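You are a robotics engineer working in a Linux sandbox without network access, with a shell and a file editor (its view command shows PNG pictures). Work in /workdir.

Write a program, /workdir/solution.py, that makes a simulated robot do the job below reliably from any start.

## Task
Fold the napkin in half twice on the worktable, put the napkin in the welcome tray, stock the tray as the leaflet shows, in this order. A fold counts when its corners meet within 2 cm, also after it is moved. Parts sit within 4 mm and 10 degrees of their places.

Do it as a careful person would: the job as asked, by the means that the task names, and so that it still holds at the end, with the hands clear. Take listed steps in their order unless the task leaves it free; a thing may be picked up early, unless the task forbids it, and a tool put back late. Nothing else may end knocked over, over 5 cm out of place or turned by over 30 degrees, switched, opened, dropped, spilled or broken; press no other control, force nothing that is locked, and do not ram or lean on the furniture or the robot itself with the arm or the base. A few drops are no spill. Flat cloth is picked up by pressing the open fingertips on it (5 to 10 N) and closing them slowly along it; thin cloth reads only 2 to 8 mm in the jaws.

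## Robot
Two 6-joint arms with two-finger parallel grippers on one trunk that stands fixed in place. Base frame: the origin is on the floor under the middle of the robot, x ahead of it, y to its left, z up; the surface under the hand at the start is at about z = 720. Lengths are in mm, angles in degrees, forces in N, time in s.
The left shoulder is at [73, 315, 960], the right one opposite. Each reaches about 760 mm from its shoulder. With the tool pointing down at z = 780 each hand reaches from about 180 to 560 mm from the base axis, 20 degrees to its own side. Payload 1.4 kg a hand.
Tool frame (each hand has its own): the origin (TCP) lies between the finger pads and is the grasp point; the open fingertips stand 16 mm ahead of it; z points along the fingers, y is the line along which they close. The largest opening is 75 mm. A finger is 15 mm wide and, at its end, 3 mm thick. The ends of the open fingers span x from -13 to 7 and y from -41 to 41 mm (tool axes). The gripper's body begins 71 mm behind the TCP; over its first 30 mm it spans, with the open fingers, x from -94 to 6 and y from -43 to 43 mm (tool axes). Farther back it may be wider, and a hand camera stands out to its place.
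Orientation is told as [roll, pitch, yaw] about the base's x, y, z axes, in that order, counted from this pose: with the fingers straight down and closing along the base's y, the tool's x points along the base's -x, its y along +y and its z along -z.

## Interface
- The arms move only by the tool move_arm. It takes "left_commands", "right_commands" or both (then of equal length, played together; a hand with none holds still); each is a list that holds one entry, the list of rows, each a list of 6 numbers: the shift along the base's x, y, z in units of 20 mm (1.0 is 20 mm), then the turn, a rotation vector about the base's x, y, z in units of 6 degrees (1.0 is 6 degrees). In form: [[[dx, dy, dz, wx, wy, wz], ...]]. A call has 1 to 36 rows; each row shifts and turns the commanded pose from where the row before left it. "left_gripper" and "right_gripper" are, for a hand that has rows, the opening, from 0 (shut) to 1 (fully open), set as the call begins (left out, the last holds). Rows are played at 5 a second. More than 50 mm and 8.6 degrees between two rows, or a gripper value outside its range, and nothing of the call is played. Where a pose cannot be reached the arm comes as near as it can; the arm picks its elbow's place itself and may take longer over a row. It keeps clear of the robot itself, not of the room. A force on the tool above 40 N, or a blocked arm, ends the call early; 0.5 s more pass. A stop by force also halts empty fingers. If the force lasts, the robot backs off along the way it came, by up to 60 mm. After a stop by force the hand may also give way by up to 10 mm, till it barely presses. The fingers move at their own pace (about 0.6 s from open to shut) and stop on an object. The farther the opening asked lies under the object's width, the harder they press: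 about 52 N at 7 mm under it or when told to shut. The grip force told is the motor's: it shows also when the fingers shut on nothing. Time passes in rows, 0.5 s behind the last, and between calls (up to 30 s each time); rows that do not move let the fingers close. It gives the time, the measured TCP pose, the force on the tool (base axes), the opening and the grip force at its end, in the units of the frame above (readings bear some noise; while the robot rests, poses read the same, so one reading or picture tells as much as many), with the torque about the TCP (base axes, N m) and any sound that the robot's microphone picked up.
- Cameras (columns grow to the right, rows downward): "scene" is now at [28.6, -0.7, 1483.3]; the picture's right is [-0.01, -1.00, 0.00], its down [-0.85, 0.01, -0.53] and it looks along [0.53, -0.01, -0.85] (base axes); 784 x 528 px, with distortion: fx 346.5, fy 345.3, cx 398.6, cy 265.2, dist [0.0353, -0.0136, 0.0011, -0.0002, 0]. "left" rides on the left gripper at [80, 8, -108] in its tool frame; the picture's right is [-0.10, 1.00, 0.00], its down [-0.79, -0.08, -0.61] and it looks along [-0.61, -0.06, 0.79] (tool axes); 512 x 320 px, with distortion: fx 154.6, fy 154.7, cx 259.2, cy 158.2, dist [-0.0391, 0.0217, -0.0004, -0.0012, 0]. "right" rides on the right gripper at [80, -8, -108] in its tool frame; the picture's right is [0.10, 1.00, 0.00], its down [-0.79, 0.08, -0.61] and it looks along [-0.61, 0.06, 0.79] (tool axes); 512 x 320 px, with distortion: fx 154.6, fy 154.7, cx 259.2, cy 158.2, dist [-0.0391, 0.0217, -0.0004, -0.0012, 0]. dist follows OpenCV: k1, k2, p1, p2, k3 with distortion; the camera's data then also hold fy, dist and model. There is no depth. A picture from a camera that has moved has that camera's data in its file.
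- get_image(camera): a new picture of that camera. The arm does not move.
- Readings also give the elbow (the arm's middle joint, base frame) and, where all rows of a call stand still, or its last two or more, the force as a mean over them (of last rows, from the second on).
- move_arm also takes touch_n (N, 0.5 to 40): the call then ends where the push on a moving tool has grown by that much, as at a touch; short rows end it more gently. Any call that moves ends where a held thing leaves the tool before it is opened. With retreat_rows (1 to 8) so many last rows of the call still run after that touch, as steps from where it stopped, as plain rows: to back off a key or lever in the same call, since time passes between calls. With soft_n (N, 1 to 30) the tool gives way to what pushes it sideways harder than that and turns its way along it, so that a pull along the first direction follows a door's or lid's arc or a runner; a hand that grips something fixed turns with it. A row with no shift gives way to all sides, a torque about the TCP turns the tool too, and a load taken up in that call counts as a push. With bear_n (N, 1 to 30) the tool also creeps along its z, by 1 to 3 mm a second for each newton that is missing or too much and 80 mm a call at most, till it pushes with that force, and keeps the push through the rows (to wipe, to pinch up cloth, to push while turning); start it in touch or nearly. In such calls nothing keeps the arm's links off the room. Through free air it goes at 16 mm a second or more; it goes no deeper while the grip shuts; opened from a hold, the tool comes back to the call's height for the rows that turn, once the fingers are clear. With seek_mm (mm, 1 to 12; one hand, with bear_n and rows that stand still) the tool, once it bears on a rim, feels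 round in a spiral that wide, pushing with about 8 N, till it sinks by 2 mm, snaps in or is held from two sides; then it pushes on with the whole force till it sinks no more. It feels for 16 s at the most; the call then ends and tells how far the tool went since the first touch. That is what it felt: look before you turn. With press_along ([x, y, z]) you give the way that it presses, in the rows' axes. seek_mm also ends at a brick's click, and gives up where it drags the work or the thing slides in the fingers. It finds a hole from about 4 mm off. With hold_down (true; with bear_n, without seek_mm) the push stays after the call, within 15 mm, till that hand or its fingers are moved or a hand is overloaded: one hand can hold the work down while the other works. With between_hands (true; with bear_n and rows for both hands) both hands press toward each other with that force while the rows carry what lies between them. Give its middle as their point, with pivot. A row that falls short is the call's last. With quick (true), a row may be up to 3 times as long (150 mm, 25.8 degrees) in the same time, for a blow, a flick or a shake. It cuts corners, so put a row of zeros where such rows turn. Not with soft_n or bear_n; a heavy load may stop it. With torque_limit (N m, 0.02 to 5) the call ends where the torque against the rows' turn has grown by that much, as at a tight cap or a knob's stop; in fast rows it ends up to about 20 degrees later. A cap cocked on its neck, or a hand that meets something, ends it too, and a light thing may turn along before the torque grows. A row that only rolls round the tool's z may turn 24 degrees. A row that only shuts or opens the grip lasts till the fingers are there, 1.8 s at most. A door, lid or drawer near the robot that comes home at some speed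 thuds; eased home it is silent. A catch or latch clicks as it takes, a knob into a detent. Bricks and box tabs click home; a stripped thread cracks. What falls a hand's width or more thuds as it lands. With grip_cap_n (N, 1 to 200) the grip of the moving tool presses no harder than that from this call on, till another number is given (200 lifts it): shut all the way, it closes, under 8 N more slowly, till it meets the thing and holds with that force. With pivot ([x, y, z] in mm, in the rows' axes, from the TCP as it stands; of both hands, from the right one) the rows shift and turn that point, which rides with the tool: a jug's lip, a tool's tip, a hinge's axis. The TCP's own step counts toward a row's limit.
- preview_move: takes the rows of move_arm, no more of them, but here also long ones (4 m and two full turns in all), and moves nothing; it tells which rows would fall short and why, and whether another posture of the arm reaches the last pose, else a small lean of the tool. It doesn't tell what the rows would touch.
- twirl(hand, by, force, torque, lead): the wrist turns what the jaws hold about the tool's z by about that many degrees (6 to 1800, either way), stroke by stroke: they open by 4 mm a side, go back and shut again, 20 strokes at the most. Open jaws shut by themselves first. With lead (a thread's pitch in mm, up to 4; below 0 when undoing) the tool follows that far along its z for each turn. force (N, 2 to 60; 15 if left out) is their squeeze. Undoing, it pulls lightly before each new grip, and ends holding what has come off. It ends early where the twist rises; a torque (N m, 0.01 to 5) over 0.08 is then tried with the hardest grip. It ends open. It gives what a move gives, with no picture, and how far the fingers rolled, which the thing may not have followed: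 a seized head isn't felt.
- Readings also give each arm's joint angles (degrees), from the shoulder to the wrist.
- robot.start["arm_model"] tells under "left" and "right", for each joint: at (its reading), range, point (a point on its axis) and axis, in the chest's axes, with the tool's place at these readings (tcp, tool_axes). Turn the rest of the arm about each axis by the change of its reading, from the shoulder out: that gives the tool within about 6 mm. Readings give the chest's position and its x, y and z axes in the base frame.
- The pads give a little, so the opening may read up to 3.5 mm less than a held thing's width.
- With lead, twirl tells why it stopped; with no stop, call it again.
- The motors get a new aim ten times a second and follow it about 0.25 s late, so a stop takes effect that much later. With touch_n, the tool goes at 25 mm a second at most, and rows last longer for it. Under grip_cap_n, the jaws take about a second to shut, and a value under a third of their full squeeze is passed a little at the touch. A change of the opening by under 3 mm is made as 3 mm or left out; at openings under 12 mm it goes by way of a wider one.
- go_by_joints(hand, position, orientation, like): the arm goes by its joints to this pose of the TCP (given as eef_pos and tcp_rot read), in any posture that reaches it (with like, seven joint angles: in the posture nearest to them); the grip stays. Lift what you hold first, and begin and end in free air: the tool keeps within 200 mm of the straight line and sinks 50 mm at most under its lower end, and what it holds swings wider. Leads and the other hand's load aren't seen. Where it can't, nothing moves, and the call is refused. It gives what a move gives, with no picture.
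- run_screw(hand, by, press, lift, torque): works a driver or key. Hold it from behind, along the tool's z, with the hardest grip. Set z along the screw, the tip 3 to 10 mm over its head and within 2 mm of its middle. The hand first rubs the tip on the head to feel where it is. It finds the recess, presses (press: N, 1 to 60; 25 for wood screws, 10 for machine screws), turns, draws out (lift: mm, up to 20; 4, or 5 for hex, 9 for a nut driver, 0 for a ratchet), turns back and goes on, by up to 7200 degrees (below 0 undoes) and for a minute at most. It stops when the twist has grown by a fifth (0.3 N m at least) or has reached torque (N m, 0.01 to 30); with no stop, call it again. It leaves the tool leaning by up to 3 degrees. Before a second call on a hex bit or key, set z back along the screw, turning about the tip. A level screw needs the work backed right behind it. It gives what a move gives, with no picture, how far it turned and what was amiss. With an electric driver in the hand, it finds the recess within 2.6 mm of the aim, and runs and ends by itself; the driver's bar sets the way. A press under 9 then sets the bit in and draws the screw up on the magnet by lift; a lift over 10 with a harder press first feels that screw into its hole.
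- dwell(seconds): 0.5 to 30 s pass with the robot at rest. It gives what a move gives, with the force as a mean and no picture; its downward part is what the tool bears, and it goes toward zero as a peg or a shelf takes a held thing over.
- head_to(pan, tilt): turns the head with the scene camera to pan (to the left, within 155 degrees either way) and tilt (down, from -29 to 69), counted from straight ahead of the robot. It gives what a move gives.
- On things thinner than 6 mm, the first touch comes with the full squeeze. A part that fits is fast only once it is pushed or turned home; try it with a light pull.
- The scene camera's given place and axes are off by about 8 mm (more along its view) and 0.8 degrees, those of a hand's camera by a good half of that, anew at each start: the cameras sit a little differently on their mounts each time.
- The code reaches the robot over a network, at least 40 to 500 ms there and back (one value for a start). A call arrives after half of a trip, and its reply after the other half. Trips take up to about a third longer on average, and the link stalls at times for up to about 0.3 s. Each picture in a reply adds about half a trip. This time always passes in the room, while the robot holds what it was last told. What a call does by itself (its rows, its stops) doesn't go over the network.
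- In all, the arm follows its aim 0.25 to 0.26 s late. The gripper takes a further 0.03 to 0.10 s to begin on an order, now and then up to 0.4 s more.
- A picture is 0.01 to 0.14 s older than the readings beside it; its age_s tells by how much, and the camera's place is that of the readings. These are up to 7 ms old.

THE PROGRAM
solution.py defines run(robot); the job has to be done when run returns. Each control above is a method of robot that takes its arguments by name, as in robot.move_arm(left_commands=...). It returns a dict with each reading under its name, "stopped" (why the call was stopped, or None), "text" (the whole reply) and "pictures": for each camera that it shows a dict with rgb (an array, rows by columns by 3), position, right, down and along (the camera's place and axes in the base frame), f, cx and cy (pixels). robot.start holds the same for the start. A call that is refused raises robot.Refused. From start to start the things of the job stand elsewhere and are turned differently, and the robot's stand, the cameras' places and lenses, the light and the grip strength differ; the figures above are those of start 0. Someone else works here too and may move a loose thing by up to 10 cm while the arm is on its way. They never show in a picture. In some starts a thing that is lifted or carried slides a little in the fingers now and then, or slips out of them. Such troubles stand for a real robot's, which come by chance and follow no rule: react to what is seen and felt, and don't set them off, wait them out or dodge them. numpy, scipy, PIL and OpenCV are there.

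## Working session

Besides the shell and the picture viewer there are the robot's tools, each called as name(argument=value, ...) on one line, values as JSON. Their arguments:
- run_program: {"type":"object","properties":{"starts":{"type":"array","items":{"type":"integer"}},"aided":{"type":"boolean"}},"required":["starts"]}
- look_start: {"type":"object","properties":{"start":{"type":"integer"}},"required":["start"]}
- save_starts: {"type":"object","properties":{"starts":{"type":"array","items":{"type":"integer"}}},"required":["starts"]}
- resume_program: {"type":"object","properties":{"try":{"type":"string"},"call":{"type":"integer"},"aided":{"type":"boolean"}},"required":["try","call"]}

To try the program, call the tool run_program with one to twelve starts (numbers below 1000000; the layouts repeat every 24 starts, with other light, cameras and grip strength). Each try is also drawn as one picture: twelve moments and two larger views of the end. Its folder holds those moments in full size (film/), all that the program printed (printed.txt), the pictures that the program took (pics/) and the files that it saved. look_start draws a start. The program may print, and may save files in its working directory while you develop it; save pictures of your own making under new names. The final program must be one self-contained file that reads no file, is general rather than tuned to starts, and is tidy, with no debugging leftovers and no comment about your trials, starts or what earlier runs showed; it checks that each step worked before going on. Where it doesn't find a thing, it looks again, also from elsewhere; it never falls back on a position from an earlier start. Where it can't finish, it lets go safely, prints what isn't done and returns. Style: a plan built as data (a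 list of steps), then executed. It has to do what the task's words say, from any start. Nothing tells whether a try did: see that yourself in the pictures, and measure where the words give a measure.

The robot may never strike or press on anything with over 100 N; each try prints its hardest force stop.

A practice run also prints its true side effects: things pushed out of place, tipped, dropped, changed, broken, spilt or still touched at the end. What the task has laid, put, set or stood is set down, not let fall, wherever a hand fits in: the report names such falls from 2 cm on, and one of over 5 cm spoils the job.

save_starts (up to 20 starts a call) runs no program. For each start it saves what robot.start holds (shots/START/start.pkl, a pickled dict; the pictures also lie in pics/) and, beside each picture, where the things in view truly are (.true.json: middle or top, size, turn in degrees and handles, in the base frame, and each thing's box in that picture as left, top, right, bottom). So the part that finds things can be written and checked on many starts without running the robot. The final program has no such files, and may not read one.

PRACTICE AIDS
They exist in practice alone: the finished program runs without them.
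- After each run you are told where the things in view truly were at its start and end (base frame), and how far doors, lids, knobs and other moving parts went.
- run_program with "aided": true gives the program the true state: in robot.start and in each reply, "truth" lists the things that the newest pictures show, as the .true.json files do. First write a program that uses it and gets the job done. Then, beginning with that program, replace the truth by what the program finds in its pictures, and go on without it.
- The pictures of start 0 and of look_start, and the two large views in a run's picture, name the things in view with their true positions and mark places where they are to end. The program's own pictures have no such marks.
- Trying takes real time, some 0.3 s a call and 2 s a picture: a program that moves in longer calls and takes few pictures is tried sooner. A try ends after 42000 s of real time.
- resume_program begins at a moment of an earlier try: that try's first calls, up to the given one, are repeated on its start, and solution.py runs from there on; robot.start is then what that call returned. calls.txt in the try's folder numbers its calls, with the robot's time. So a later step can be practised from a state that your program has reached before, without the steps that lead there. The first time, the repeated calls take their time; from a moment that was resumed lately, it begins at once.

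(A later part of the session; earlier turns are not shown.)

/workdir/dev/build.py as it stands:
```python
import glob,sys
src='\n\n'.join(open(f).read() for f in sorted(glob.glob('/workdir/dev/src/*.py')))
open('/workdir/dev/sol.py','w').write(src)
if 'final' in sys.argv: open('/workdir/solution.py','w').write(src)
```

```bash
cd /workdir/dev && python build.py && (timeout 500 python mn.py 0 1 2 3 4 5 6 7 8 9 10 11 > /tmp/mn_a.txt 2>&1 &) ; cd /workdir/dev; (timeout 500 python mn.py 12 13 14 15 16 17 18 19 20 21 22 23 > /tmp/mn_b.txt 2>&1 &) ; cat src/l_parts.py
```

```text
# ---------------------------------------------------------------- handling the parts

# Points of the pads that may meet a part, the best first.
PADS = np.array([[-1.0, 0, 0], [1, 0, 8], [4, 0, 11]])
LEANS = [*range(-65, 66, 5), *range(-150, -79, 10), *range(80, 151, 10)]
ANY_SPIN = range(0, 360, 10)
POCKET_DEPTH = RACK_Z - BED_Z


@dataclass(eq=False)
class Hold:
    """How a part sits in the fingers: the pose of its foot in the tool's frame, and the point of the pads that meets it."""
    kind: Kind
    foot: tuple
    pad: np.ndarray
    width: float
    cost: float

    def tool_at(self, pose, spin=0):
        R = pose[1] @ turn(math.radians(spin) * Z) @ self.foot[1].T
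        return pose[0] - R @ self.foot[0], R

    def part_at(self, pose):
        return Part(self.kind, (pose[0] + pose[1] @ self.foot[0], pose[1] @ self.foot[1]))

    def tilt_cost(self, pose):
        return min((np.degrees(np.arccos(clamp(-self.tool_at(pose, spin)[1][2, 2]))) / 40) ** 2 for spin in range(0, 360, 90))

    def spheres(self, pose):
        """Spheres round the part for a pose of the tool."""
        radius, (p, R) = max(self.kind.widest, self.width / 2, 16), self.part_at(pose).pose
        heights = np.linspace(radius / 2, self.kind.height - radius / 2, int(self.kind.height / radius) + 1)
        return p + heights[:, None] * R[:, 2], np.full(len(heights), 1.12 * radius)

    def closed_at(self, meant, pose):
        """The hold that comes of shutting the fingers at `pose` instead of the pose that was meant."""
        S = turn(turn_of(pose[1].T @ meant[1]) * Y)
        return replace(self, foot=(S @ self.foot[0] + (meant[0] - pose[0]) @ pose[1] * [1, 0, 1], S @ self.foot[1]))

    def is_like(self, other):
        return self.kind is other.kind and self.width == other.width and angle_between(self.foot[1], other.foot[1]) < 25

    def seen(self, pose, view, hidden_by):
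        """The hold as a picture shows it, for the part may have slid between the pads."""
        middle, part, fits = pose[0] + pose[1] @ self.pad, self.part_at(pose), []
        lever = (middle - part.pose[0]) @ part.pose[1]
        spread = np.array([2.5, 1.5, 2.5, 1.5, 3, 1.5] if self.width < 12 else [2.5, 1.5, 2.5, 3, 3, 3])
        for slid, swung in [(slid, 0) for slid in (0, -7, 7, -14, 14)] + [(0, swung) for swung in (-14, 14, -28, 28, -42, 42)]:
            R = turn(math.radians(swung) * pose[1][:, 1]) @ part.pose[1]
            edges = self.kind.edges((view.p - middle) @ R + lever) - [lever, 0 * Z]
            (p, R), fit = fit_edges(view, edges, (middle + slid * R[:, 2], R), spread, pose[1], (5, 4, 3, 2, 1.5, 1.5), hidden_by)
            fit *= min((1 - sample(hidden_by.astype(np.float32), view.project(p + edges[:, 0] @ R.T)).mean()) / 0.42, 1)
            fits.append((fit - abs(slid) / 70 - 0.12 * (swung != 0), (pose[1].T @ (p - R @ lever - pose[0]), pose[1].T @ R)))
            if fits[0][0] > 0.62:
                break
        fit, foot = max(fits, key=lambda f: f[0])
        HOOK('inhand', self, foot, fit, view, pose, hidden_by)
        return replace(self, foot=foot) if fit > 0.35 else self


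@functools.cache
def holds(kind):
    return [Hold(kind, (pad - height * R[2], R.T), pad, width, 0.5 * min(i, 1) + 0.5 * k)
            for (i, (height, width, yaw)), (k, pad) in itertools.product(enumerate(kind.grips), enumerate(PADS))
            for R in ([tool(0, 0, -90), tool(0, 0, 90)] if yaw is None else [tool(yaw, lean) for lean in LEANS])]


def above(pose, by):
    """A tool's pose drawn back upward, along the pads."""
    return shifted(pose, by * unit(Z - pose[1][2, 1] * pose[1][:, 1]))


def spins_of(kind):
    """The turns about its axis that leave a part as it is."""
    return (0, 180) if kind.slab else ANY_SPIN


def sits_in(part, seat):
    """Whether a sighting shows a part upright in its pocket and, if it is not round, along the rack."""
    off, R = part.pose[0] - seat[0], seat[1].T @ part.pose[1]
    askew = part.kind.slab and abs(wrap(bearing(R[:, 0]), 180)) > 7.5
    return part.fit > 0.45 and norm(flat(off)) < 6 and abs(off[2]) < 4.2 and R[2, 2] > 0.985 and not askew


@dataclass
class Reach:
    """A hand at a part, with the opening that it has room for."""
    pose: tuple
    opening: float
    cost: float


@dataclass
class Goal:
    """A pose for a part, the turns about its axis that will do as well, and its pocket if it is in one."""
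    pose: tuple
    spins: range
    cost: float = 0.0
    pocket: int = None


@dataclass
class Move:
    arm: Arm
    hold: Hold
    pick: Reach
    goal: Goal
    cost: float


class PartWork(Worker):
    """Taking parts, standing them up, handing them over by way of the table and setting them into their pockets."""

    failed_holds = ()
    move = None
    margin = 6.0

    def reach(self, arm, hold, pose, spins, solids, spares=(24, 14, 8), margin=6.0):
        """The best way for a hand to come down with a hold at a part's pose, or None. `margin` is kept from joint ends and things."""
        choices, best, margin = [], None, min(margin, self.margin)
        for spin in spins:
            p, R = hold.tool_at(pose, spin)
            if abs(R[2, 1]) < 0.52 and R[2, 2] < -0.4 and arm.chain.solve((p, R), -6) is not None:
                q = arm.joints((p, R), margin)
                if q is not None:
                    tilt = np.degrees(np.arccos(clamp(-R[2, 2])))
                    sight = np.linspace(p + 25 * Z + R @ arm.camera.p, pose[0] + 45 * Z, 7), np.zeros(7)
                    blind = max(26 - clearance(sight, solids), 0) / 14
                    choices.append(((tilt / 40) ** 2 + (R[2, 1] / 0.25) ** 2 + (q[5] / 1.7) ** 4 + (q[4] / 2 - 0.785) ** 2 + blind ** 2, q, (p, R)))
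        for cost, q, at in sorted(choices, key=lambda choice: choice[0]):
            if best and cost > best.cost:
                break
            for k, spare in enumerate(spares) if arm.joints(above(at, 50), margin / 2) is not None else ():
                room = self.room_above(arm, q, at, hold.width + spare, solids)
                total = cost + 0.5 * k + (max(16 - room, 0) / 7) ** 2
                if room > margin - 1 and (not best or total < best.cost):
                    best = Reach(at, hold.width + spare, total)
                if room > 16:
                    break
        return best

    @staticmethod
    def room_above(arm, q, pose, opening, solids):
        """How much room a hand has on its way down to a pose. The fingers need less than the rest."""
        (middles, radii), n = arm.shape(q, opening), 2 * len(FINGER)
        over_table = middles[:, 2] - radii - TABLE_Z
        room = min(over_table[n:].min() - 3, 4 + 3 * over_table[:n].min())
        radii = np.r_[radii[:n] - 3, radii[n:]]
        way = np.vstack([middles + above(pose, by)[0] - pose[0] for by in (0, 20, 50)])
        return room if room < 0 else min(room, clearance((way, np.tile(radii, 3)), solids))

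    def reach_goal(self, arm, hold, goal, solids, margin=6.0):
        return self.reach(arm, hold, goal.pose, goal.spins, solids, (16, 8), margin)

    def hold_cost(self, hold):
        return hold.cost + 1.5 * sum(map(hold.is_like, self.failed_holds))

    def plan(self, arms, part, goals, useful=lambda pose: True):
        """A cheap move that takes a part to one of the goals, where its pose is `useful`; None if there is none."""
        solids, moves = self.solids(part), []
        for arm in arms if goals else ():
            wanted = len(moves) + 3
            for hold in sorted(holds(part.kind), key=lambda hold: self.hold_cost(hold) + hold.tilt_cost(part.pose) + hold.tilt_cost(goals[0].pose)):
                pick = hold.tilt_cost(goals[0].pose) < 3 and self.reach(arm, hold, part.pose, spins_of(part.kind), solids)
                for goal in goals if pick else ():
                    put = self.reach_goal(arm, hold, goal, solids)
                    if put and useful(hold.part_at(put.pose).pose):
                        loose_turn = 2.0 * (goal.pocket is not None and part.kind is BELL and hold.width > 12)
                        fixed = replace(goal, pose=hold.part_at(put.pose).pose, spins=spins_of(part.kind) if goal.spins is ANY_SPIN else goal.spins)
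                        moves.append(Move(arm, hold, pick, fixed, self.hold_cost(hold) + pick.cost + put.cost + goal.cost + loose_turn))
                        break
                if len(moves) >= wanted:
                    break
        return min(moves, key=lambda move: move.cost, default=None)

    def spots(self, wish, part=None, count=10, apart=45):
        """Free spots of the table with their costs, roomy ones near a wished point first."""
        points = self.table.points[25:190:8, 40:-40:8].reshape(-1, 3) + 15 * Z
        room = np.min([solid.distance(points - 10 * Z) for solid in self.things(part) + [self.tray.hull] + self.kept_free], axis=0)
        if self.cloth:
            outline = self.cloth.outline[:, :2].astype(np.float32)
            room = np.minimum(room, [-cv2.pointPolygonTest(outline, tuple(p[:2]), True) for p in points])
        costs = np.linalg.norm(points[:, :2] - wish[:2], axis=1) / 150 + (np.maximum(90 - room, 0) / 35) ** 2 + 1e3 * (room < 38)
        found = []
        for i in np.argsort(costs):
            if len(found) < count and costs[i] < 1e3 and all(norm(flat(points[i] - other)) > apart for _, other in found):
                found.append((costs[i], at_height(points[i], TABLE_Z)))
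        return found

    @property
    def middle(self):
        """The place on the table that both hands reach best."""
        return np.array([self.table.low[0] + 105, 0, TABLE_Z])

    def standing_goals(self, wish, part=None, **options):
        return [Goal((spot, np.eye(3)), ANY_SPIN, cost) for cost, spot in self.spots(wish, part, **options)]

    def lying_goals(self, kind, wish, part=None):
        spots = self.spots(wish, part, 3, 70)
        return [Goal((p[0], R), spins_of(kind), cost) for rest, (cost, spot), yaw in itertools.product(kind.rests, spots, range(0, 360, 30))
                for p, R in [resting(kind, rest, self.floor)(spot[None], yaw)]]

    def next_move(self, part, pocket):
        """The move that brings a part nearest to its pocket."""
        kind, solids = part.kind, self.solids(part)
        seat = Goal(Tray.seat(self.tray.rack, pocket), spins_of(kind), pocket=pocket)
        fitting = (hold for hold in sorted(holds(kind), key=lambda hold: hold.cost + 2 * hold.tilt_cost(seat.pose))
                   if self.reach_goal(self.right, hold, seat, solids))
        onward = list(itertools.islice(fitting, 12))
        if not onward:
            raise Trouble(f'the pocket for the {kind.name} is out of reach')

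        def goes_on(pose):
            return any(self.reach(self.right, hold, pose, spins_of(kind), solids) for hold in onward)

        def stands_up(pose):
            return self.plan(self.arms, replace(part, pose=pose), standing[:3])

        def moves():
            direct = None if part.lying else self.plan([self.right], part, [seat])
            if direct and (direct.pick.cost < 1.2 or norm(flat(part.middle - self.middle)) < 110):
                yield direct
            yield self.plan(self.arms, part, standing, goes_on) or direct
            yield self.plan(self.arms, part, self.standing_goals(self.middle + 150 * Y, part, count=16, apart=80) * part.lying)
            yield self.plan(self.arms, part, self.lying_goals(kind, self.middle + [40, 60, 0], part) * part.lying, stands_up)

        standing, found = self.standing_goals(self.middle, part), []
        for move in filter(None, moves()):
            found.append((self.hold_cost(move.hold) + move.pick.cost + 3 * len(found), move))
            if min(cost for cost, _ in found) < 3 * len(found) + 2:
                break
        return min(found, key=lambda choice: choice[0], default=(0, None))[1]

    def way_aside(self, part, wish):
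        """A move that takes a part to a free spot near a point."""
        return (self.plan(self.arms, part, self.standing_goals(wish, part))
                or self.plan(self.arms, part, self.lying_goals(part.kind, wish, part) * part.lying))

    @staticmethod
    def tipped(kind, seat):
        """Poses of a part that leans on the rim of a pocket."""
        return [(seat[0] + kind.profile[1][1] * math.sin(math.radians(tilt)) * Z - 0.2 * tilt * way, turn(math.radians(tilt) * np.cross(Z, way)) @ seat[1])
                for tilt in (15, 35, 55) for way in map(heading, range(0, 360, 30))]

    def sighting(self, view, hand, part, guesses=(), itself=None):
        """A part near where it is expected in a hand's picture."""
        others = np.any([hand & False] + [other.pixels(view) for other in self.parts if other is not itself
                                          and norm(other.middle - part.middle) < 120], axis=0)
        votes = Votes(view, self.table, 45, hand | others & ~part.pixels(view), grow(silhouette(view, self.board.solids()), 2))
        return close_sighting(votes, part, guesses, self.floor, hand)

    def sight(self, arm, part):
        """Looks at a loose part from above and corrects what is known of it."""
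        view, seats = self.look(arm), [Tray.seat(self.tray.rack, pocket) for pocket in range(len(POCKETS)) if pocket not in self.seated]
        guesses = [pose for seat in seats if norm(flat(seat[0] - part.middle)) < 30 for pose in [seat] + self.tipped(part.kind, seat)]
        seen = self.sighting(view, arm.own_pixels(), part, guesses, part)
        HOOK('sight', part, seen, view)
        if seen.score * seen.fit < 200 and (seen.fit < 0.45 or seen.score < 60):
            raise Trouble(f'the {part.kind.name} is not where it was seen')
        part.pose = seen.pose
        if seen.pose[1][2, 2] > 0.993:
            part.pose = seen.middle - seen.kind.height / 2 * Z, turn(np.radians(bearing(seen.pose[1][:, 0])) * Z)
        elif seen.lying:
            foot, R = resting(part.kind, seen.rest, self.floor)(np.array([seen.pose[0], 2 * seen.middle - seen.pose[0]]), 0)
            part.pose = shifted(seen.pose, max(foot[:, 2].min() + R[2, 2] * part.kind.height / 2 - seen.middle[2], 0) * Z)

    def pick(self, part, planner):
        """Takes a part for the present move, or for a new one from the planner if it lies differently. Returns the arm and the goal."""
        for _ in range(4):
            move, arm, hovered = self.move, self.move.arm, self.move.pick.pose
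            self.travel({arm: self.raised(arm, above(hovered, 50), 15), **self.parking(self.other(arm))}, dict.fromkeys(self.arms, FULL_OPENING))
            self.sight(arm, part)
            near = [spin for spin in spins_of(part.kind) if angle_between(move.hold.tool_at(part.pose, spin)[1], hovered[1]) < 25]
            pick = self.reach(arm, move.hold, part.pose, near, self.solids(part), margin=4)
            if pick and norm(pick.pose[0] - hovered[0]) < 30:
                break
            self.move = first([planner()], f'no hand can take the {part.kind.name}')
< truncated lines 278-285 >
...hand does not get to the {part.kind.name}')
        hold = move.hold.closed_at(pick.pose, arm.pose)
        self.body.grip({arm: 0}, rows=8, grip_cap_n=part.kind.squeeze)
        arm.hold = hold
        self.check_hold(arm)
        self.loose.remove(part)
        return arm, move.goal

    @staticmethod
    def check_hold(arm):
        hold = arm.hold
        if not (max(hold.width - 5.5, 1.5) < arm.opening < hold.width + 4 and arm.squeeze > 2):
            arm.hold = None
            raise Trouble(f'the {hold.kind.name} is not in the fingers')

    def low_way(self, arm, goal):
        """A joint track that takes a held part to a pose, no higher than it must go to clear the things."""
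        hold, solids = arm.hold, self.solids()

        def spheres(q):
            return tuple(map(np.concatenate, zip(arm.shape(q, hold.width), hold.spheres(arm.to_true(arm.chain.pose(q))))))

        def at_level(q, level, least=-1e3):
            for _ in range(2):
                middles, radii = spheres(q)
                p, R = arm.to_true(arm.chain.pose(q))
                try:
                    q = arm.joints(self.leaned(arm, nib_of((p, R)) + max(level - (middles[:, 2] - radii).min(), least) * Z, R, 3.0), 1)
                except Trouble:
                    break
            return q

        end = first([arm.joints(goal, 0)], f'the {arm.name} hand cannot reach {goal[0].round()}')
        for level in TABLE_Z + np.array([8, 25, 42, 60, 80, 110, 150, 200]):
            a, b = at_level(arm.q, level, 0), at_level(end, level, 0)
            over = [a] + [at_level(q, level) for q in np.linspace(a, b, int(np.abs(b - a).max() / 0.12) + 3)[1:-1]] + [b]
            if all(clearance(spheres(q), solids) > 7 for q in over):
                break
        HOOK('level', level - TABLE_Z)
        rise, fall = (self.joints_between(arm, *ends) for ends in ((arm.q, a), (b, end)))
        return arm.along_joints(*rise, *over, *fall, end)

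    @staticmethod
    def joints_between(arm, a, b):
        between = (arm.chain.solve(blend(arm.chain.pose(a), arm.chain.pose(b), t), 1) for t in (0.25, 0.5, 0.75))
        return [q for q in between if q is not None]

    def in_front_of(self, point, arm, view):
        """The pixels of a hand's picture that the hand covers, or parts that are nearer than a point."""
        nearer = [part.pixels(view) for part in self.parts if norm(part.middle - view.p) < norm(point - view.p) and norm(part.middle - point) > 20]
        return np.any(nearer + [arm.own_pixels()], axis=0)

    def see_hold(self, arm, view):
        arm.hold = arm.hold.seen(arm.pose, view, self.in_front_of(arm.pose[0], arm, view))

    def bring_over(self, arm, goal, height):
        """Carries the held part to above a goal, and looks how it sits in the fingers there. Returns the picture and the part's pose to be."""
        for _ in range(3):
            put = first([self.reach_goal(arm, arm.hold, goal, self.solids(), 1.0)], f'the {arm.hold.kind.name} cannot be set down as it is held')
            pose = arm.hold.part_at(put.pose).pose
            self.body.follow({arm: self.low_way(arm, shifted(put.pose, height * Z))}, pace=24, rest=2)
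            self.check_hold(arm)
            view = self.look(arm)
            self.see_hold(arm, view)
            again = self.reach(arm, arm.hold, pose, [0], self.solids(), (16, 8), 1.0)
            if again and angle_between(again.pose[1], put.pose[1]) < 10:
                return view, pose, again.opening
        raise Trouble(f'the {arm.hold.kind.name} keeps turning in the fingers')

    def release(self, arm, opening):
        arm.hold = None
        self.body.grip({arm: opening}, rows=4)
        self.body.move({arm: [self.raised(arm, arm.pose, 25), self.raised(arm, arm.pose, 65)]}, pace=12)

    def set_down(self, arm, goal):
        _, pose, opening = self.bring_over(arm, goal, 22)
        self.body.move({arm: [shifted(arm.hold.tool_at(pose), 4 * Z)]}, pace=6)
        self.body.bear_down(arm, 2.0, 6)
        HOOK('set', arm, pose)
        part = arm.hold.part_at(arm.pose)
        self.loose.append(replace(part, pose=(at_height(part.pose[0], pose[0][2]), pose[1])))
        self.release(arm, opening)

    def rack_in(self, arm, view, rack, part):
        """The rack's pose near a guess in a hand's picture, in which a part hides some of it."""
        behind = [arm.own_pixels(), part.pixels(view)] + [Part(kind, Tray.seat(rack, k)).pixels(view) for k, kind in self.seated.items()]
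        rack, fit = self.tray.rack_seen(view, rack, grow(np.any(behind, axis=0), 1))
        HOOK('rack', rack, fit, view, behind)
        if fit < 0.4 - 0.08 * len(self.failed_holds):
            raise Trouble('the tray is not where it was seen')
        return rack

    def aim(self, arm, goal, guess):
        """Brings the held part over its pocket; without a guess at the rack from close by, first above the parts beside it.

        Returns the rack's pose, the tool's pose that seats the part, and the opening to let go with.
        """
        rack, spin = guess or self.tray.rack, bearing(goal.pose[1][:, 0]) - self.tray.yaw
        beside = any(norm(Tray.seat(rack, pocket)[0] - goal.pose[0]) < 62 for pocket in self.seated)
        for height in [48] * (beside and not guess) + [POCKET_DEPTH + 20] * 3:
            seat = Tray.seat(rack, goal.pocket)
            view, pose, opening = self.bring_over(arm, replace(goal, pose=(seat[0], seat[1] @ turn(np.radians(spin) * Z))), height)
            part, turned = arm.hold.part_at(arm.pose), bearing((seat[1].T @ pose[1])[:, 0])
            rack = self.rack_in(arm, view, rack, part)
            at = arm.hold.tool_at(Tray.seat(rack, goal.pocket), turned)
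            HOOK('off', part.middle - Tray.seat(rack, goal.pocket)[0], arm)
            if height < 40 and norm(flat(at[0] - arm.pose[0])) < 9:
                break
        return rack, at, opening

    def lower(self, arm, at):
        """Lets the held part down into a pocket. Tells whether the hand got deep enough."""
        over = shifted(at, (POCKET_DEPTH + 4) * Z)
        for _ in range(2):
            self.body.move({arm: [over]}, pace=6)
            self.body.settle({arm: over}, within=0.6, rounds=4, upright=0.3, degrees=2.0)
            HOOK('over', arm, at)
            self.body.move({arm: [shifted(at, (POCKET_DEPTH - 4) * Z)]}, pace=4, loaded=True)
            miss = norm(flat(arm.pose[0] - at[0]))
            HOOK('rim', arm, at)
            self.body.bear_down(arm, 2.0, 4)
            HOOK('down', arm, at)
            self.check_hold(arm)
            if arm.pose[0][2] < at[0][2] + 6:
                return True
            if miss < 1.0:
                break
        return False

    def in_pocket(self, arm, kind, rack, pocket):
        """The part at a pocket as a hand's picture shows it, and whether it sits there as it should."""
        view = self.glance(arm)
        part = Part(kind, Tray.seat(self.rack_in(arm, view, rack, Part(kind, Tray.seat(rack, pocket))), pocket))
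        seat, hidden_by = part.pose, self.in_front_of(part.middle, arm, view)
        seen = part.fitted(view, np.array([1.5, 1.5, 2, 2, 2, 6]), reaches=(4, 3, 2, 1.5, 1.5), hidden_by=hidden_by)
        if not sits_in(seen, seat):
            seen = self.sighting(view, arm.own_pixels(), part, self.tipped(kind, seat))
        HOOK('inpocket', seen, seat, view, pocket)
        return seen, sits_in(seen, seat)

    def is_in_pocket(self, kind, pocket):
        """Goes and looks from close by whether a part sits in a pocket; where it does not seem to, from a second place."""
        arm, seat, doubts = self.right, Tray.seat(self.tray.rack, pocket)[0], 0
        way = unit(flat(seat) - arm.chain.base)
        for back, up, yaw in ((15, 55, 0), (35, 45, 25), (50, 35, -20), (70, 45, 0), (95, 45, 10)):
            with contextlib.suppress(Trouble):
                pose = self.leaned(arm, seat + (kind.height + up) * Z - back * way, tool(bearing(way) + yaw), room=12, opening=50)
                self.travel({arm: pose}, {arm: 50})
                self.look(arm)
                if self.in_pocket(arm, kind, self.tray.rack, pocket)[1]:
                    return True
                doubts += 1
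            if doubts == 2:
                break
        return False

    def insert(self, arm, goal):
        """Sets the held part into its pocket, guided by pictures that show both."""
        kind, pocket, rack = arm.hold.kind, goal.pocket, None
        for nudge in (0, 0, 2, -2, 0, 3.5, -3.5):
            rack, at, opening = self.aim(arm, goal, rack)
            at = shifted(at, (kind.seems_farther + nudge) * unit(flat(-at[1] @ arm.camera.p)))
            if self.lower(arm, at) and self.stays_upright(arm):
                break
            self.body.move({arm: [shifted(at, (POCKET_DEPTH + 12) * Z)]}, pace=6)
        else:
            raise Trouble(f'the {kind.name} does not go into its pocket')
        self.release(arm, opening)
        seen, sits = self.in_pocket(arm, kind, rack, pocket)
        if not sits:
            self.loose.append(seen)
            if not self.is_in_pocket(kind, pocket):
                raise Trouble(f'the {kind.name} does not sit in its pocket')
            self.loose.remove(seen)
        self.count_seated(kind, pocket)

    def stays_upright(self, arm):
        """Whether the held part has kept its place in the fingers, as it does unless it is pushed on the pocket's rim."""
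        before = arm.hold
        self.see_hold(arm, self.glance(arm))
        HOOK('kept', before, arm.hold)
        return angle_between(before.foot[1], arm.hold.foot[1]) < 9 and norm(before.foot[0] - arm.hold.foot[0]) < 6.5

    def count_seated(self, kind, pocket):
        HOOK('seated', kind, pocket)
        self.wanted.remove(kind)
        self.seated[pocket] = kind

    def rid_of(self, arm):
        """Empties a hand after a mishap."""
        try:
            if arm.hold:
                self.check_hold(arm)
                self.body.move({arm: [self.raised(arm, arm.pose, 15)]}, pace=8)
                goals = self.standing_goals(self.middle) + self.lying_goals(arm.hold.kind, self.middle)
                self.set_down(arm, first((goal for goal in goals if self.reach_goal(arm, arm.hold, goal, self.solids())), 'no place'))
        except Trouble:
            if arm.hold:
                lowest = (arm.hold.spheres(arm.pose)[0][:, 2].min() - arm.hold.kind.widest / 2 - TABLE_Z)
                self.body.play({arm: arm.along_line(shifted(arm.pose, -lowest * Z))}, pace=6, touch_n=8)
        if nib_of(arm.pose)[2] < TRAVEL_Z - 40:
            self.release(arm, min(arm.opening + 16, FULL_OPENING))

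    def make(self, part, planner):
        """Makes the move that a planner gives for a part. Tells whether there was one."""
        self.move = planner()
        if not self.move:
            return False
        try:
            arm, goal = self.pick(part, planner)
            (self.set_down if goal.pocket is None else self.insert)(arm, goal)
            self.failed_holds = ()
        except Trouble:
            self.failed_holds += (self.move.hold,)
            for arm in self.arms:
                self.rid_of(arm)
            raise
        return True

    def make_room(self, place, but=None):
        """Takes the part that is nearest to a place, of those that can be taken, out of the way."""
        wishes = [np.array([self.table.low[0] + x, y, TABLE_Z]) for x, y in ((130, 440), (110, 0), (110, 250))]
        wish = next(wish for wish in wishes if norm(wish - place) > 220)
        for part in sorted(self.loose, key=lambda part: norm(part.middle - place) + 3 * max(130 - norm(part.middle - wish), 0))[:4]:
            if part is not but and norm(part.middle - place) < 200 and self.make(part, functools.partial(self.way_aside, part, wish)):
                return
        raise Trouble('nothing can be taken out of the way')

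    def stock(self, kind, pocket):
        """Brings a part of a kind into its pocket."""
        complaint, self.kept_free = Trouble(f'the {kind.name} does not get into its pocket'), []
        for attempt in range(16):
            self.margin = (6.0, 4.0, 2.5, 2.5)[attempt // 4]
            try:
                self.observe()
                parts = sorted((part for part in self.loose if part.kind is kind),
                               key=lambda part: norm(part.middle - self.middle) - 1e3 * (self.tray.hull.distance(part.pose[0]) < 0))
                part, seat = first(parts, f'the {kind.name} is not seen'), Tray.seat(self.tray.rack, pocket)[0]
                maybe_in = [part for part in parts if norm(flat(part.middle - seat)) < 12 or attempt and part.score < SURE / 2]
                if maybe_in and self.is_in_pocket(kind, pocket):
                    self.loose.remove(maybe_in[0])
                    self.count_seated(kind, pocket)
                elif not self.make(part, functools.partial(self.next_move, part, pocket)):
                    self.make_room(part.middle, part)
            except Trouble as trouble:
                complaint = trouble
                HOOK('trouble', trouble)
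            if pocket in self.seated:
                return
        raise complaint

    def stock_all(self, *items):
        """Brings parts into a row of pockets; the far end first where the row points away from the arm."""
        start, end = (norm(Tray.seat(self.tray.rack, pocket)[0] - self.right.chain.base) for _, pocket in (items[0], items[-1]))
        for kind, pocket in items[::-1] if end > start + 20 * len(items) else items:
            if pocket not in self.seated:
                self.stock(kind, pocket)

    def doubtful_pockets(self):
        """The pockets whose parts the head does not see well, or whose parts may have been turned."""
        self.observe()
        view = self.overview()
        votes, spread = Votes(view, self.table, 22), np.array([2, 2, 0.1, 0.1, 0.1, 3])
        seen = {pocket: Part(kind, Tray.seat(self.tray.rack, pocket)).fitted(view, spread, reaches=(1.5, 1.5)).scored(votes)
                for pocket, kind in self.seated.items()}
        for pocket, part in seen.items():
            HOOK('final', part, pocket)
        return [pocket for pocket, part in seen.items() if part.kind.slab or part.fit < 0.5 or part.score < 280]

    def check_stock(self):
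        """Looks whether all parts still sit in their pockets, and sets those in again that do not."""
        for last in (False, False, True):
            amiss = [pocket for pocket in self.doubtful_pockets() if not self.is_in_pocket(self.seated[pocket], pocket)]
            if not amiss:
                return
            if last:
                raise Trouble(f'the {self.seated[amiss[0]].name} does not seem to sit in its pocket')
            for pocket in amiss:
                self.wanted.append(self.seated.pop(pocket))
                self.loose.append(Part(self.wanted[-1], Tray.seat(self.tray.rack, pocket)))
                self.stock(self.wanted[-1], pocket)
```

```bash
cd /workdir/dev && sed -n 1,330p src/m_napkin.py
```

```text
# ---------------------------------------------------------------- handling the napkin

HALF = NAPKIN / 2
DRAG_HEIGHT = 14.0
TRAIL = 70.0
SWIVEL_PRESS = 10.0
TRAY_SHIFT = 36.0
PATIENCE_S = 16500.0


@dataclass
class Pinch:
    """Where the fingertips meet the cloth, and the hand's yaw, opening and lean there.

    An `exact` pinch lies on a border between two stripes, by which the hand's picture guides it.
    With `cant` the hand is rolled by so many degrees as it presses, so that the nearer finger bears more.
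    `anchor` points to a finger that is to stay in place as they shut. `slide` is a way that they are to go while they press.
    """
    point: np.ndarray
    yaw: float
    opening: float = 50.0
    lean: float = 0.0
    cost: float = 0.0
    press: float = 8.0
    squeeze: float = 60.0
    exact: bool = False
    cant: float = 0.0
    anchor: np.ndarray = None
    slide: np.ndarray = None

    @property
    def pose(self):
        return by_nib(self.point, tool(self.yaw, self.lean))


@dataclass
class Lay:
    """A planned lift of the napkin through the stops of `rise`, and its way down through the points of `slope`.

    A stop gives, for each hand, the point of its nib and its orientation. `across` points from the right hand to the left.
    """
    pinches: dict
    rise: list
    across: np.ndarray
    widest: float
    slope: list
    rolls: tuple = (0,) * 12

    @property
    def top(self):
        return np.mean([point for point, _ in self.rise[-1].values()], axis=0)

    def stop(self, middle, span, roll=0.0):
        return {arm: (middle + arm.side * span / 2 * self.across, turn(np.radians(roll) * Y) @ R) for arm, (_, R) in self.rise[-1].items()}

    def descent(self, span):
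        return [self.stop(point, span, roll) for point, roll in zip(self.slope, self.rolls)]


class ClothWork(Worker):
    """Pinching, hanging and laying cloth."""

    grips = failures = ()

    def see_cloth(self):
        self.observe()
        self.lane = self.find_lane()
        self.kept_free = [patch_of_table(self.lane, X, 2 * NAPKIN, NAPKIN + 120)]
        return first([self.cloth], 'the napkin is not seen')

    def taken(self):
        """Points along the outlines of all that stands on the table."""
        return np.vstack([footprint(solid) for solid in self.things(self.tray) + [self.tray.hull]])

    def from_lane(self, part):
        return min(patch_of_table(self.lane - 10 * X, X, NAPKIN + 70, NAPKIN).distance(footprint(solid)).min() for solid in part.solids())

    def find_lane(self):
        """The middle of the place between the tray and the board on which the open napkin is worked."""
        outlines = [footprint(solid) for solid in (self.tray.hull, *self.board.solids())]

        def merit(middle):
            tray, board = (patch_of_table(middle, X, NAPKIN + 40, NAPKIN).distance(outline).min() for outline in outlines)
            return min(tray - 8, board + 4, 40) - abs(middle[1]) / 8

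        return max((np.array([max(self.table.low[0] + 168, 420), y, TABLE_Z]) for y in range(-220, 221, 4)), key=merit)

    def pinch_options(self, arm, wish, spread, leans):
        """Pinches like the wished one that an arm can make with both fingertips on the table, each with the arm's shape."""
        options, out = [], bearing(wish.point - arm.chain.base)
        for change, flip in itertools.product(range(-spread, spread + 1, 10), (0, 180)):
            yaw, last = out + wrap(wish.yaw + change + flip - out), None
            for lean in sorted(leans, key=abs) if abs(yaw - out) < (90 if spread > 20 else 130) else []:
                if spread > 20 and last is not None and lean < last + 15:
                    continue
                cost = (change / (5 + spread / 4)) ** 2 + (lean / 35) ** 2 + (lean / 36) ** 6 + (abs(yaw - out) / 100) ** 4
                pinch = replace(wish, yaw=yaw, lean=lean, cost=cost)
                if self.can_press(arm, pinch) and self.can_rise(arm, pinch.pose):
                    last = lean
                    options.append((pinch, arm.shape(arm.joints(pinch.pose), wish.opening)))
        return options

    def can_press(self, arm, pinch):
        if pinch.slide is not None and not self.can_press(arm, replace(pinch, point=pinch.point + pinch.slide, slide=None)):
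            return False
        q = arm.joints(pinch.pose, margin=9)
        if q is None or arm.joints(shifted(pinch.pose, -8 * Z), margin=7) is None:
            return False
        shape = arm.shape(q, pinch.opening)
        return clearance(shape, self.solids(self.board)) > 7 and clearance(shape, self.board.solids()) > 2

    def can_rise(self, arm, pose):
        try:
            return all(self.leaned(arm, nib_of(pose) + by * Z, pose[1], 7.0) for by in (70, 170))
        except Trouble:
            return False

    def choose_pinches(self, wishes, spread, leans=range(-25, 41, 5)):
        """The best pinches like the wished ones that the hands can make together."""
        if sum(arm.side * wish.point[1] for arm, wish in wishes.items()) < -40 and len(wishes) > 1:
            return None
        options = [self.pinch_options(arm, wish, spread, leans) for arm, wish in wishes.items()]
        best, least = None, np.inf
        for choice in sorted(itertools.product(*options), key=lambda c: sum(pinch.cost for pinch, _ in c)):
            pinches, shapes = zip(*choice)
            cost = sum(pinch.cost for pinch in pinches)
            if cost > least:
                break
            gap = gap_between(*shapes) if len(shapes) > 1 else np.inf
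            cost += 0.2 * max(ARM_GAP + 12 - gap, 0)
            if gap > ARM_GAP and cost < least:
                best, least = dict(zip(wishes, pinches)), cost
        return best

    def holding(self, stop, margins=(11.0,)):
        """Poses for a stop, leaned as reach and room need it."""
        for margin, gap, least in itertools.product(margins, (ARM_GAP + 10, ARM_GAP), (-30, 10, 20, 30, 40)):
            try:
                poses = {arm: self.leaned(arm, point, R, margin, least, margin, 4.0) for arm, (point, R) in stop.items()}
            except Trouble:
                continue
            if self.gap(poses, 5) > gap - 11 + margin:
                return poses
        raise Trouble('the hands cannot hold the napkin there')

    def clear_between(self, start, end):
        """Whether the arms have room on the straight way between two sets of poses."""
        for t in (0.5, 0.25, 0.75):
            poses = {arm: blend(start[arm], end[arm], t) for arm in start}
            joints = {arm: arm.joints(pose, margin=5) for arm, pose in poses.items()}
            if any(q is None or self.room(arm, q, 4.0) < 5 for arm, q in joints.items()) or self.gap(poses, 5) < ARM_GAP - 6:
                return False
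        return True

    def carry(self, stops, **options):
        poses = [self.holding(stop, (11.0, 7.0, 3.0)) for stop in stops]
        self.body.move({arm: [p[arm] for p in poses] for arm in stops[0]}, **options)

    def approach(self, pinches):
        """Brings open fingertips to just above the cloth. Returns the poses in which they will touch it."""
        self.travel({arm: self.raised(arm, pinch.pose, 70) for arm, pinch in pinches.items()},
                    {arm: pinch.opening for arm, pinch in pinches.items()})
        for arm in pinches:
            self.look(arm)
        poses = {arm: self.leaned(arm, pinch.point, pinch.pose[1], 6.0) for arm, pinch in pinches.items()}
        self.hover(poses)
        return poses

    def hover(self, poses, move=True):
        over = {arm: shifted(pose, 12 * Z) for arm, pose in poses.items()}
        if move:
            self.body.move({arm: [pose] for arm, pose in over.items()}, pace=18)
        self.body.settle(over, within=1.2, rounds=3, degrees=1.0)

    def off_border(self, arm, pinch):
        """How far beyond the border of an exact pinch the middle of the fingertips is, along their closing line."""
        across, tips = heading(pinch.yaw + 90), arm.pose[0] + arm.pose[1] @ TIP_APEXES.mean(0)
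        phase = stripe_phase(self.glance(arm), arm.own_pixels(), at_height(tips, min(tips[2], TABLE_Z + 2)), across)
        return wrap(phase - math.copysign(CHECK / 4, self.cloth.phase(pinch.point, across)), CHECK)

    def press(self, pinches):
        """Presses open fingertips on the cloth, anew where they miss an exact pinch. Returns their poses."""
        poses = self.approach(pinches)

        def correct(arm, hovered, miss):
            across = heading(pinches[arm].yaw + 90)
            poses[arm] = shifted(poses[arm], ((hovered - poses[arm][0]) @ across - miss) * across)

        for arm in [arm for arm, pinch in pinches.items() if pinch.exact]:
            miss = self.off_border(arm, pinches[arm])
            HOOK('miss', 'hover', arm, pinches[arm], miss)
            correct(arm, arm.pose[0], miss)
            self.hover({arm: poses[arm]}, abs(miss) > 4)
        arms = list(pinches)
        for allowed in (1.8, 2.2, 2.8, np.inf):
            hovered = {arm: arm.pose[0] for arm in arms}
            down = {arm: [(poses[arm][0] - 2 * Z, turn(-np.radians(pinches[arm].cant) * Y) @ poses[arm][1])] for arm in arms}
            self.body.move(down, pace=8, rest=3, pressing=True,
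                           push={arm: -pinches[arm].press * (Z + 0.6 * flat(poses[arm][1][:, 2])) for arm in arms})
            misses = {arm: self.off_border(arm, pinches[arm]) for arm in arms if pinches[arm].exact}
            for arm, miss in misses.items():
                HOOK('miss', 'press', arm, pinches[arm], miss)
            arms = [arm for arm, miss in misses.items() if abs(miss) > allowed]
            if not arms:
                break
            for arm in arms:
                correct(arm, hovered[arm], misses[arm])
            self.body.move({arm: [shifted(arm.pose, 12 * Z)] for arm in arms}, pace=8)
            self.hover({arm: poses[arm] for arm in arms})
        return poses

    def shut_on_anchor(self, arm, pinch):
        """Shuts the fingers in steps, which the hand follows, so that the anchored finger draws nothing along."""
        start, opening = arm.pose, arm.opening
        for share in (1 / 3, 2 / 3, 1):
            self.body.play({arm: arm.along_line(shifted(start, share * opening / 2 * pinch.anchor))}, pace=10, rest=2, pressing=True,
                           grips={arm: (1 - share) * opening}, grip_cap_n=pinch.squeeze)
            HOOK('note', ('anchor', arm.opening, round((arm.pose[0] - start[0]) @ pinch.anchor - (opening - arm.opening) / 2, 1)))

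    def pinch(self, pinches, lift=25.0):
        """Presses open fingertips on the cloth, shuts them and lifts. A light press takes the upper layer, a firm one all."""
        poses, like = self.press(pinches), next(iter(pinches.values()))
        HOOK('pressed', poses)
        if like.anchor is not None:
            self.shut_on_anchor(*pinches, like)
        for _ in range(2):
            if not self.body.grip({arm: 0 for arm in poses}, rows=int(4 + max(arm.opening for arm in poses) / 6), grip_cap_n=like.squeeze)['stopped']:
                break
        HOOK('shut')
        self.body.move({arm: [self.raised(arm, pose, lift)] for arm, pose in poses.items()}, pace=15)
        HOOK('lifted')
        self.check_held(poses)

    @staticmethod
    def holds_cloth(arm):
        return 0.3 < arm.opening < 24 and arm.squeeze > 1

    def check_held(self, arms):
        if not all(map(self.holds_cloth, arms)):
            raise Trouble('the napkin is not in the fingers')

    def let_go(self, arms, opening=30):
        if arms:
            self.grips = [nib_of(arm.pose) for arm in arms]
            self.body.grip({arm: max(opening, arm.opening) for arm in arms}, rows=3)
            self.lift_off(arms)

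    def lift_off(self, arms):
        self.body.move({arm: [self.raised(arm, arm.pose, 35), self.raised(arm, shifted(arm.pose, 25 * arm.side * Y), 70)]
                        for arm in arms}, pace=20, rest=0)

    def stretch(self, lay):
        """Moves the hands apart till the cloth between them is taut. Returns how far apart they are."""
        def span():
            return (nib_of(self.left.pose) - nib_of(self.right.pose)) @ lay.across

        while span() < lay.widest - 6:
            before, step = span(), min(lay.widest / 8, lay.widest - span())
            self.carry([lay.stop(lay.top, before + step)], pace=10, pressing=True)
            self.check_held(self.arms)
            if span() < before + 0.5 * step:
                break
        return span()

    def plan_lay(self, pinches, slope, across, widest=0.0, follow=None, rolls=(0,) * 12):
        """How to lift the napkin and draw it down a slope, with the hands abreast along `across`.

        The hands turn by the share `follow` of the cloth's turn; without it they turn as suits their reach.
        """
        middle = np.mean([pinch.point for pinch in pinches.values()], axis=0)
        top = at_height((middle + slope[0]) / 2, slope[0][2])
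        line = sum(arm.side * (pinch.point - middle) for arm, pinch in pinches.items())
        spin = wrap(bearing(across) - bearing(line)) if widest else 0.0
        span = widest and np.clip(0.95 * norm(line), min(160, widest - 8), widest - 8)
        for share in (follow,) if follow else (1.0, 0.6, 0.2):
            rise = [{} for _ in range(4)]
            for arm, pinch in pinches.items():
                yaw, lean = pinch.yaw + share * spin, pinch.lean
                if not follow:
                    yaw, lean = -arm.side * share * np.clip(-arm.side * (pinch.yaw + spin), -35, 110), 0
                for stop, t, up in zip(rise, (0.1, 0.4, 0.7, 1), (0.45, 0.75, 0.9, 1)):
                    aside = arm.side * (norm(line) + t * (span - norm(line))) / 2 * heading(bearing(line) + t * spin)
                    stop[arm] = (middle + (top - middle) * [t, t, up] + aside,
                                 tool(pinch.yaw + t * (yaw - pinch.yaw), pinch.lean + t * (lean - pinch.lean)))
            lay = Lay(pinches, rise, heading(bearing(line) + spin), widest, slope, rolls)
            if self.can_lay(lay, span):
                return lay
        return None

    def can_hold(self, stops, margin=11.0):
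        try:
            return all(self.holding(stop, (margin,)) for stop in stops)
        except Trouble:
            return False

    def can_lay(self, lay, span):
        stops = [stop for apart in {span, lay.widest} for stop in lay.descent(apart)[::-1] + [lay.stop(lay.top, apart)]]
        return self.can_hold(stops + lay.rise) and all(self.clear_between(a, b) for a, b in itertools.pairwise(map(self.holding, lay.descent(span))))

    def lay(self, lay):
        """Takes hold of the napkin, hangs it and lays it down again."""
        HOOK('plan', lay.pinches)
        arms = list(lay.pinches)
        try:
            self.pinch(lay.pinches)
            self.carry(lay.rise, pace=28)
            self.check_held(arms)
            span = self.stretch(lay) - lay.widest / 80 if lay.widest else 0
            self.carry(lay.descent(span)[:1], pace=22, rest=3, loaded=True)
            self.check_held(arms)
            HOOK('hang')
            self.carry(lay.descent(span)[1:], pace=18, loaded=True)
            HOOK('laid', lay, span)
            self.failures = ()
        except Trouble:
            self.failures += (lay.pinches,)
            self.sink([arm for arm in arms if self.holds_cloth(arm)])
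            raise
        finally:
            self.let_go([arm for arm in arms if arm.opening < 20 or nib_of(arm.pose)[2] < TABLE_Z + 40])

    def sink(self, arms):
        """Takes hands that still hold cloth down to the middle of the lane, if they can get there."""
        with contextlib.suppress(Trouble):
            if arms and max(nib_of(arm.pose)[2] for arm in arms) > TABLE_Z + 45:
                middle = np.mean([nib_of(arm.pose) for arm in arms], axis=0)
                self.carry([{arm: (at_height(self.lane + nib_of(arm.pose) - middle, z), arm.pose[1]) for arm in arms}
                            for z in (middle[2], TABLE_Z + 20)], pace=25, loaded=True)
```

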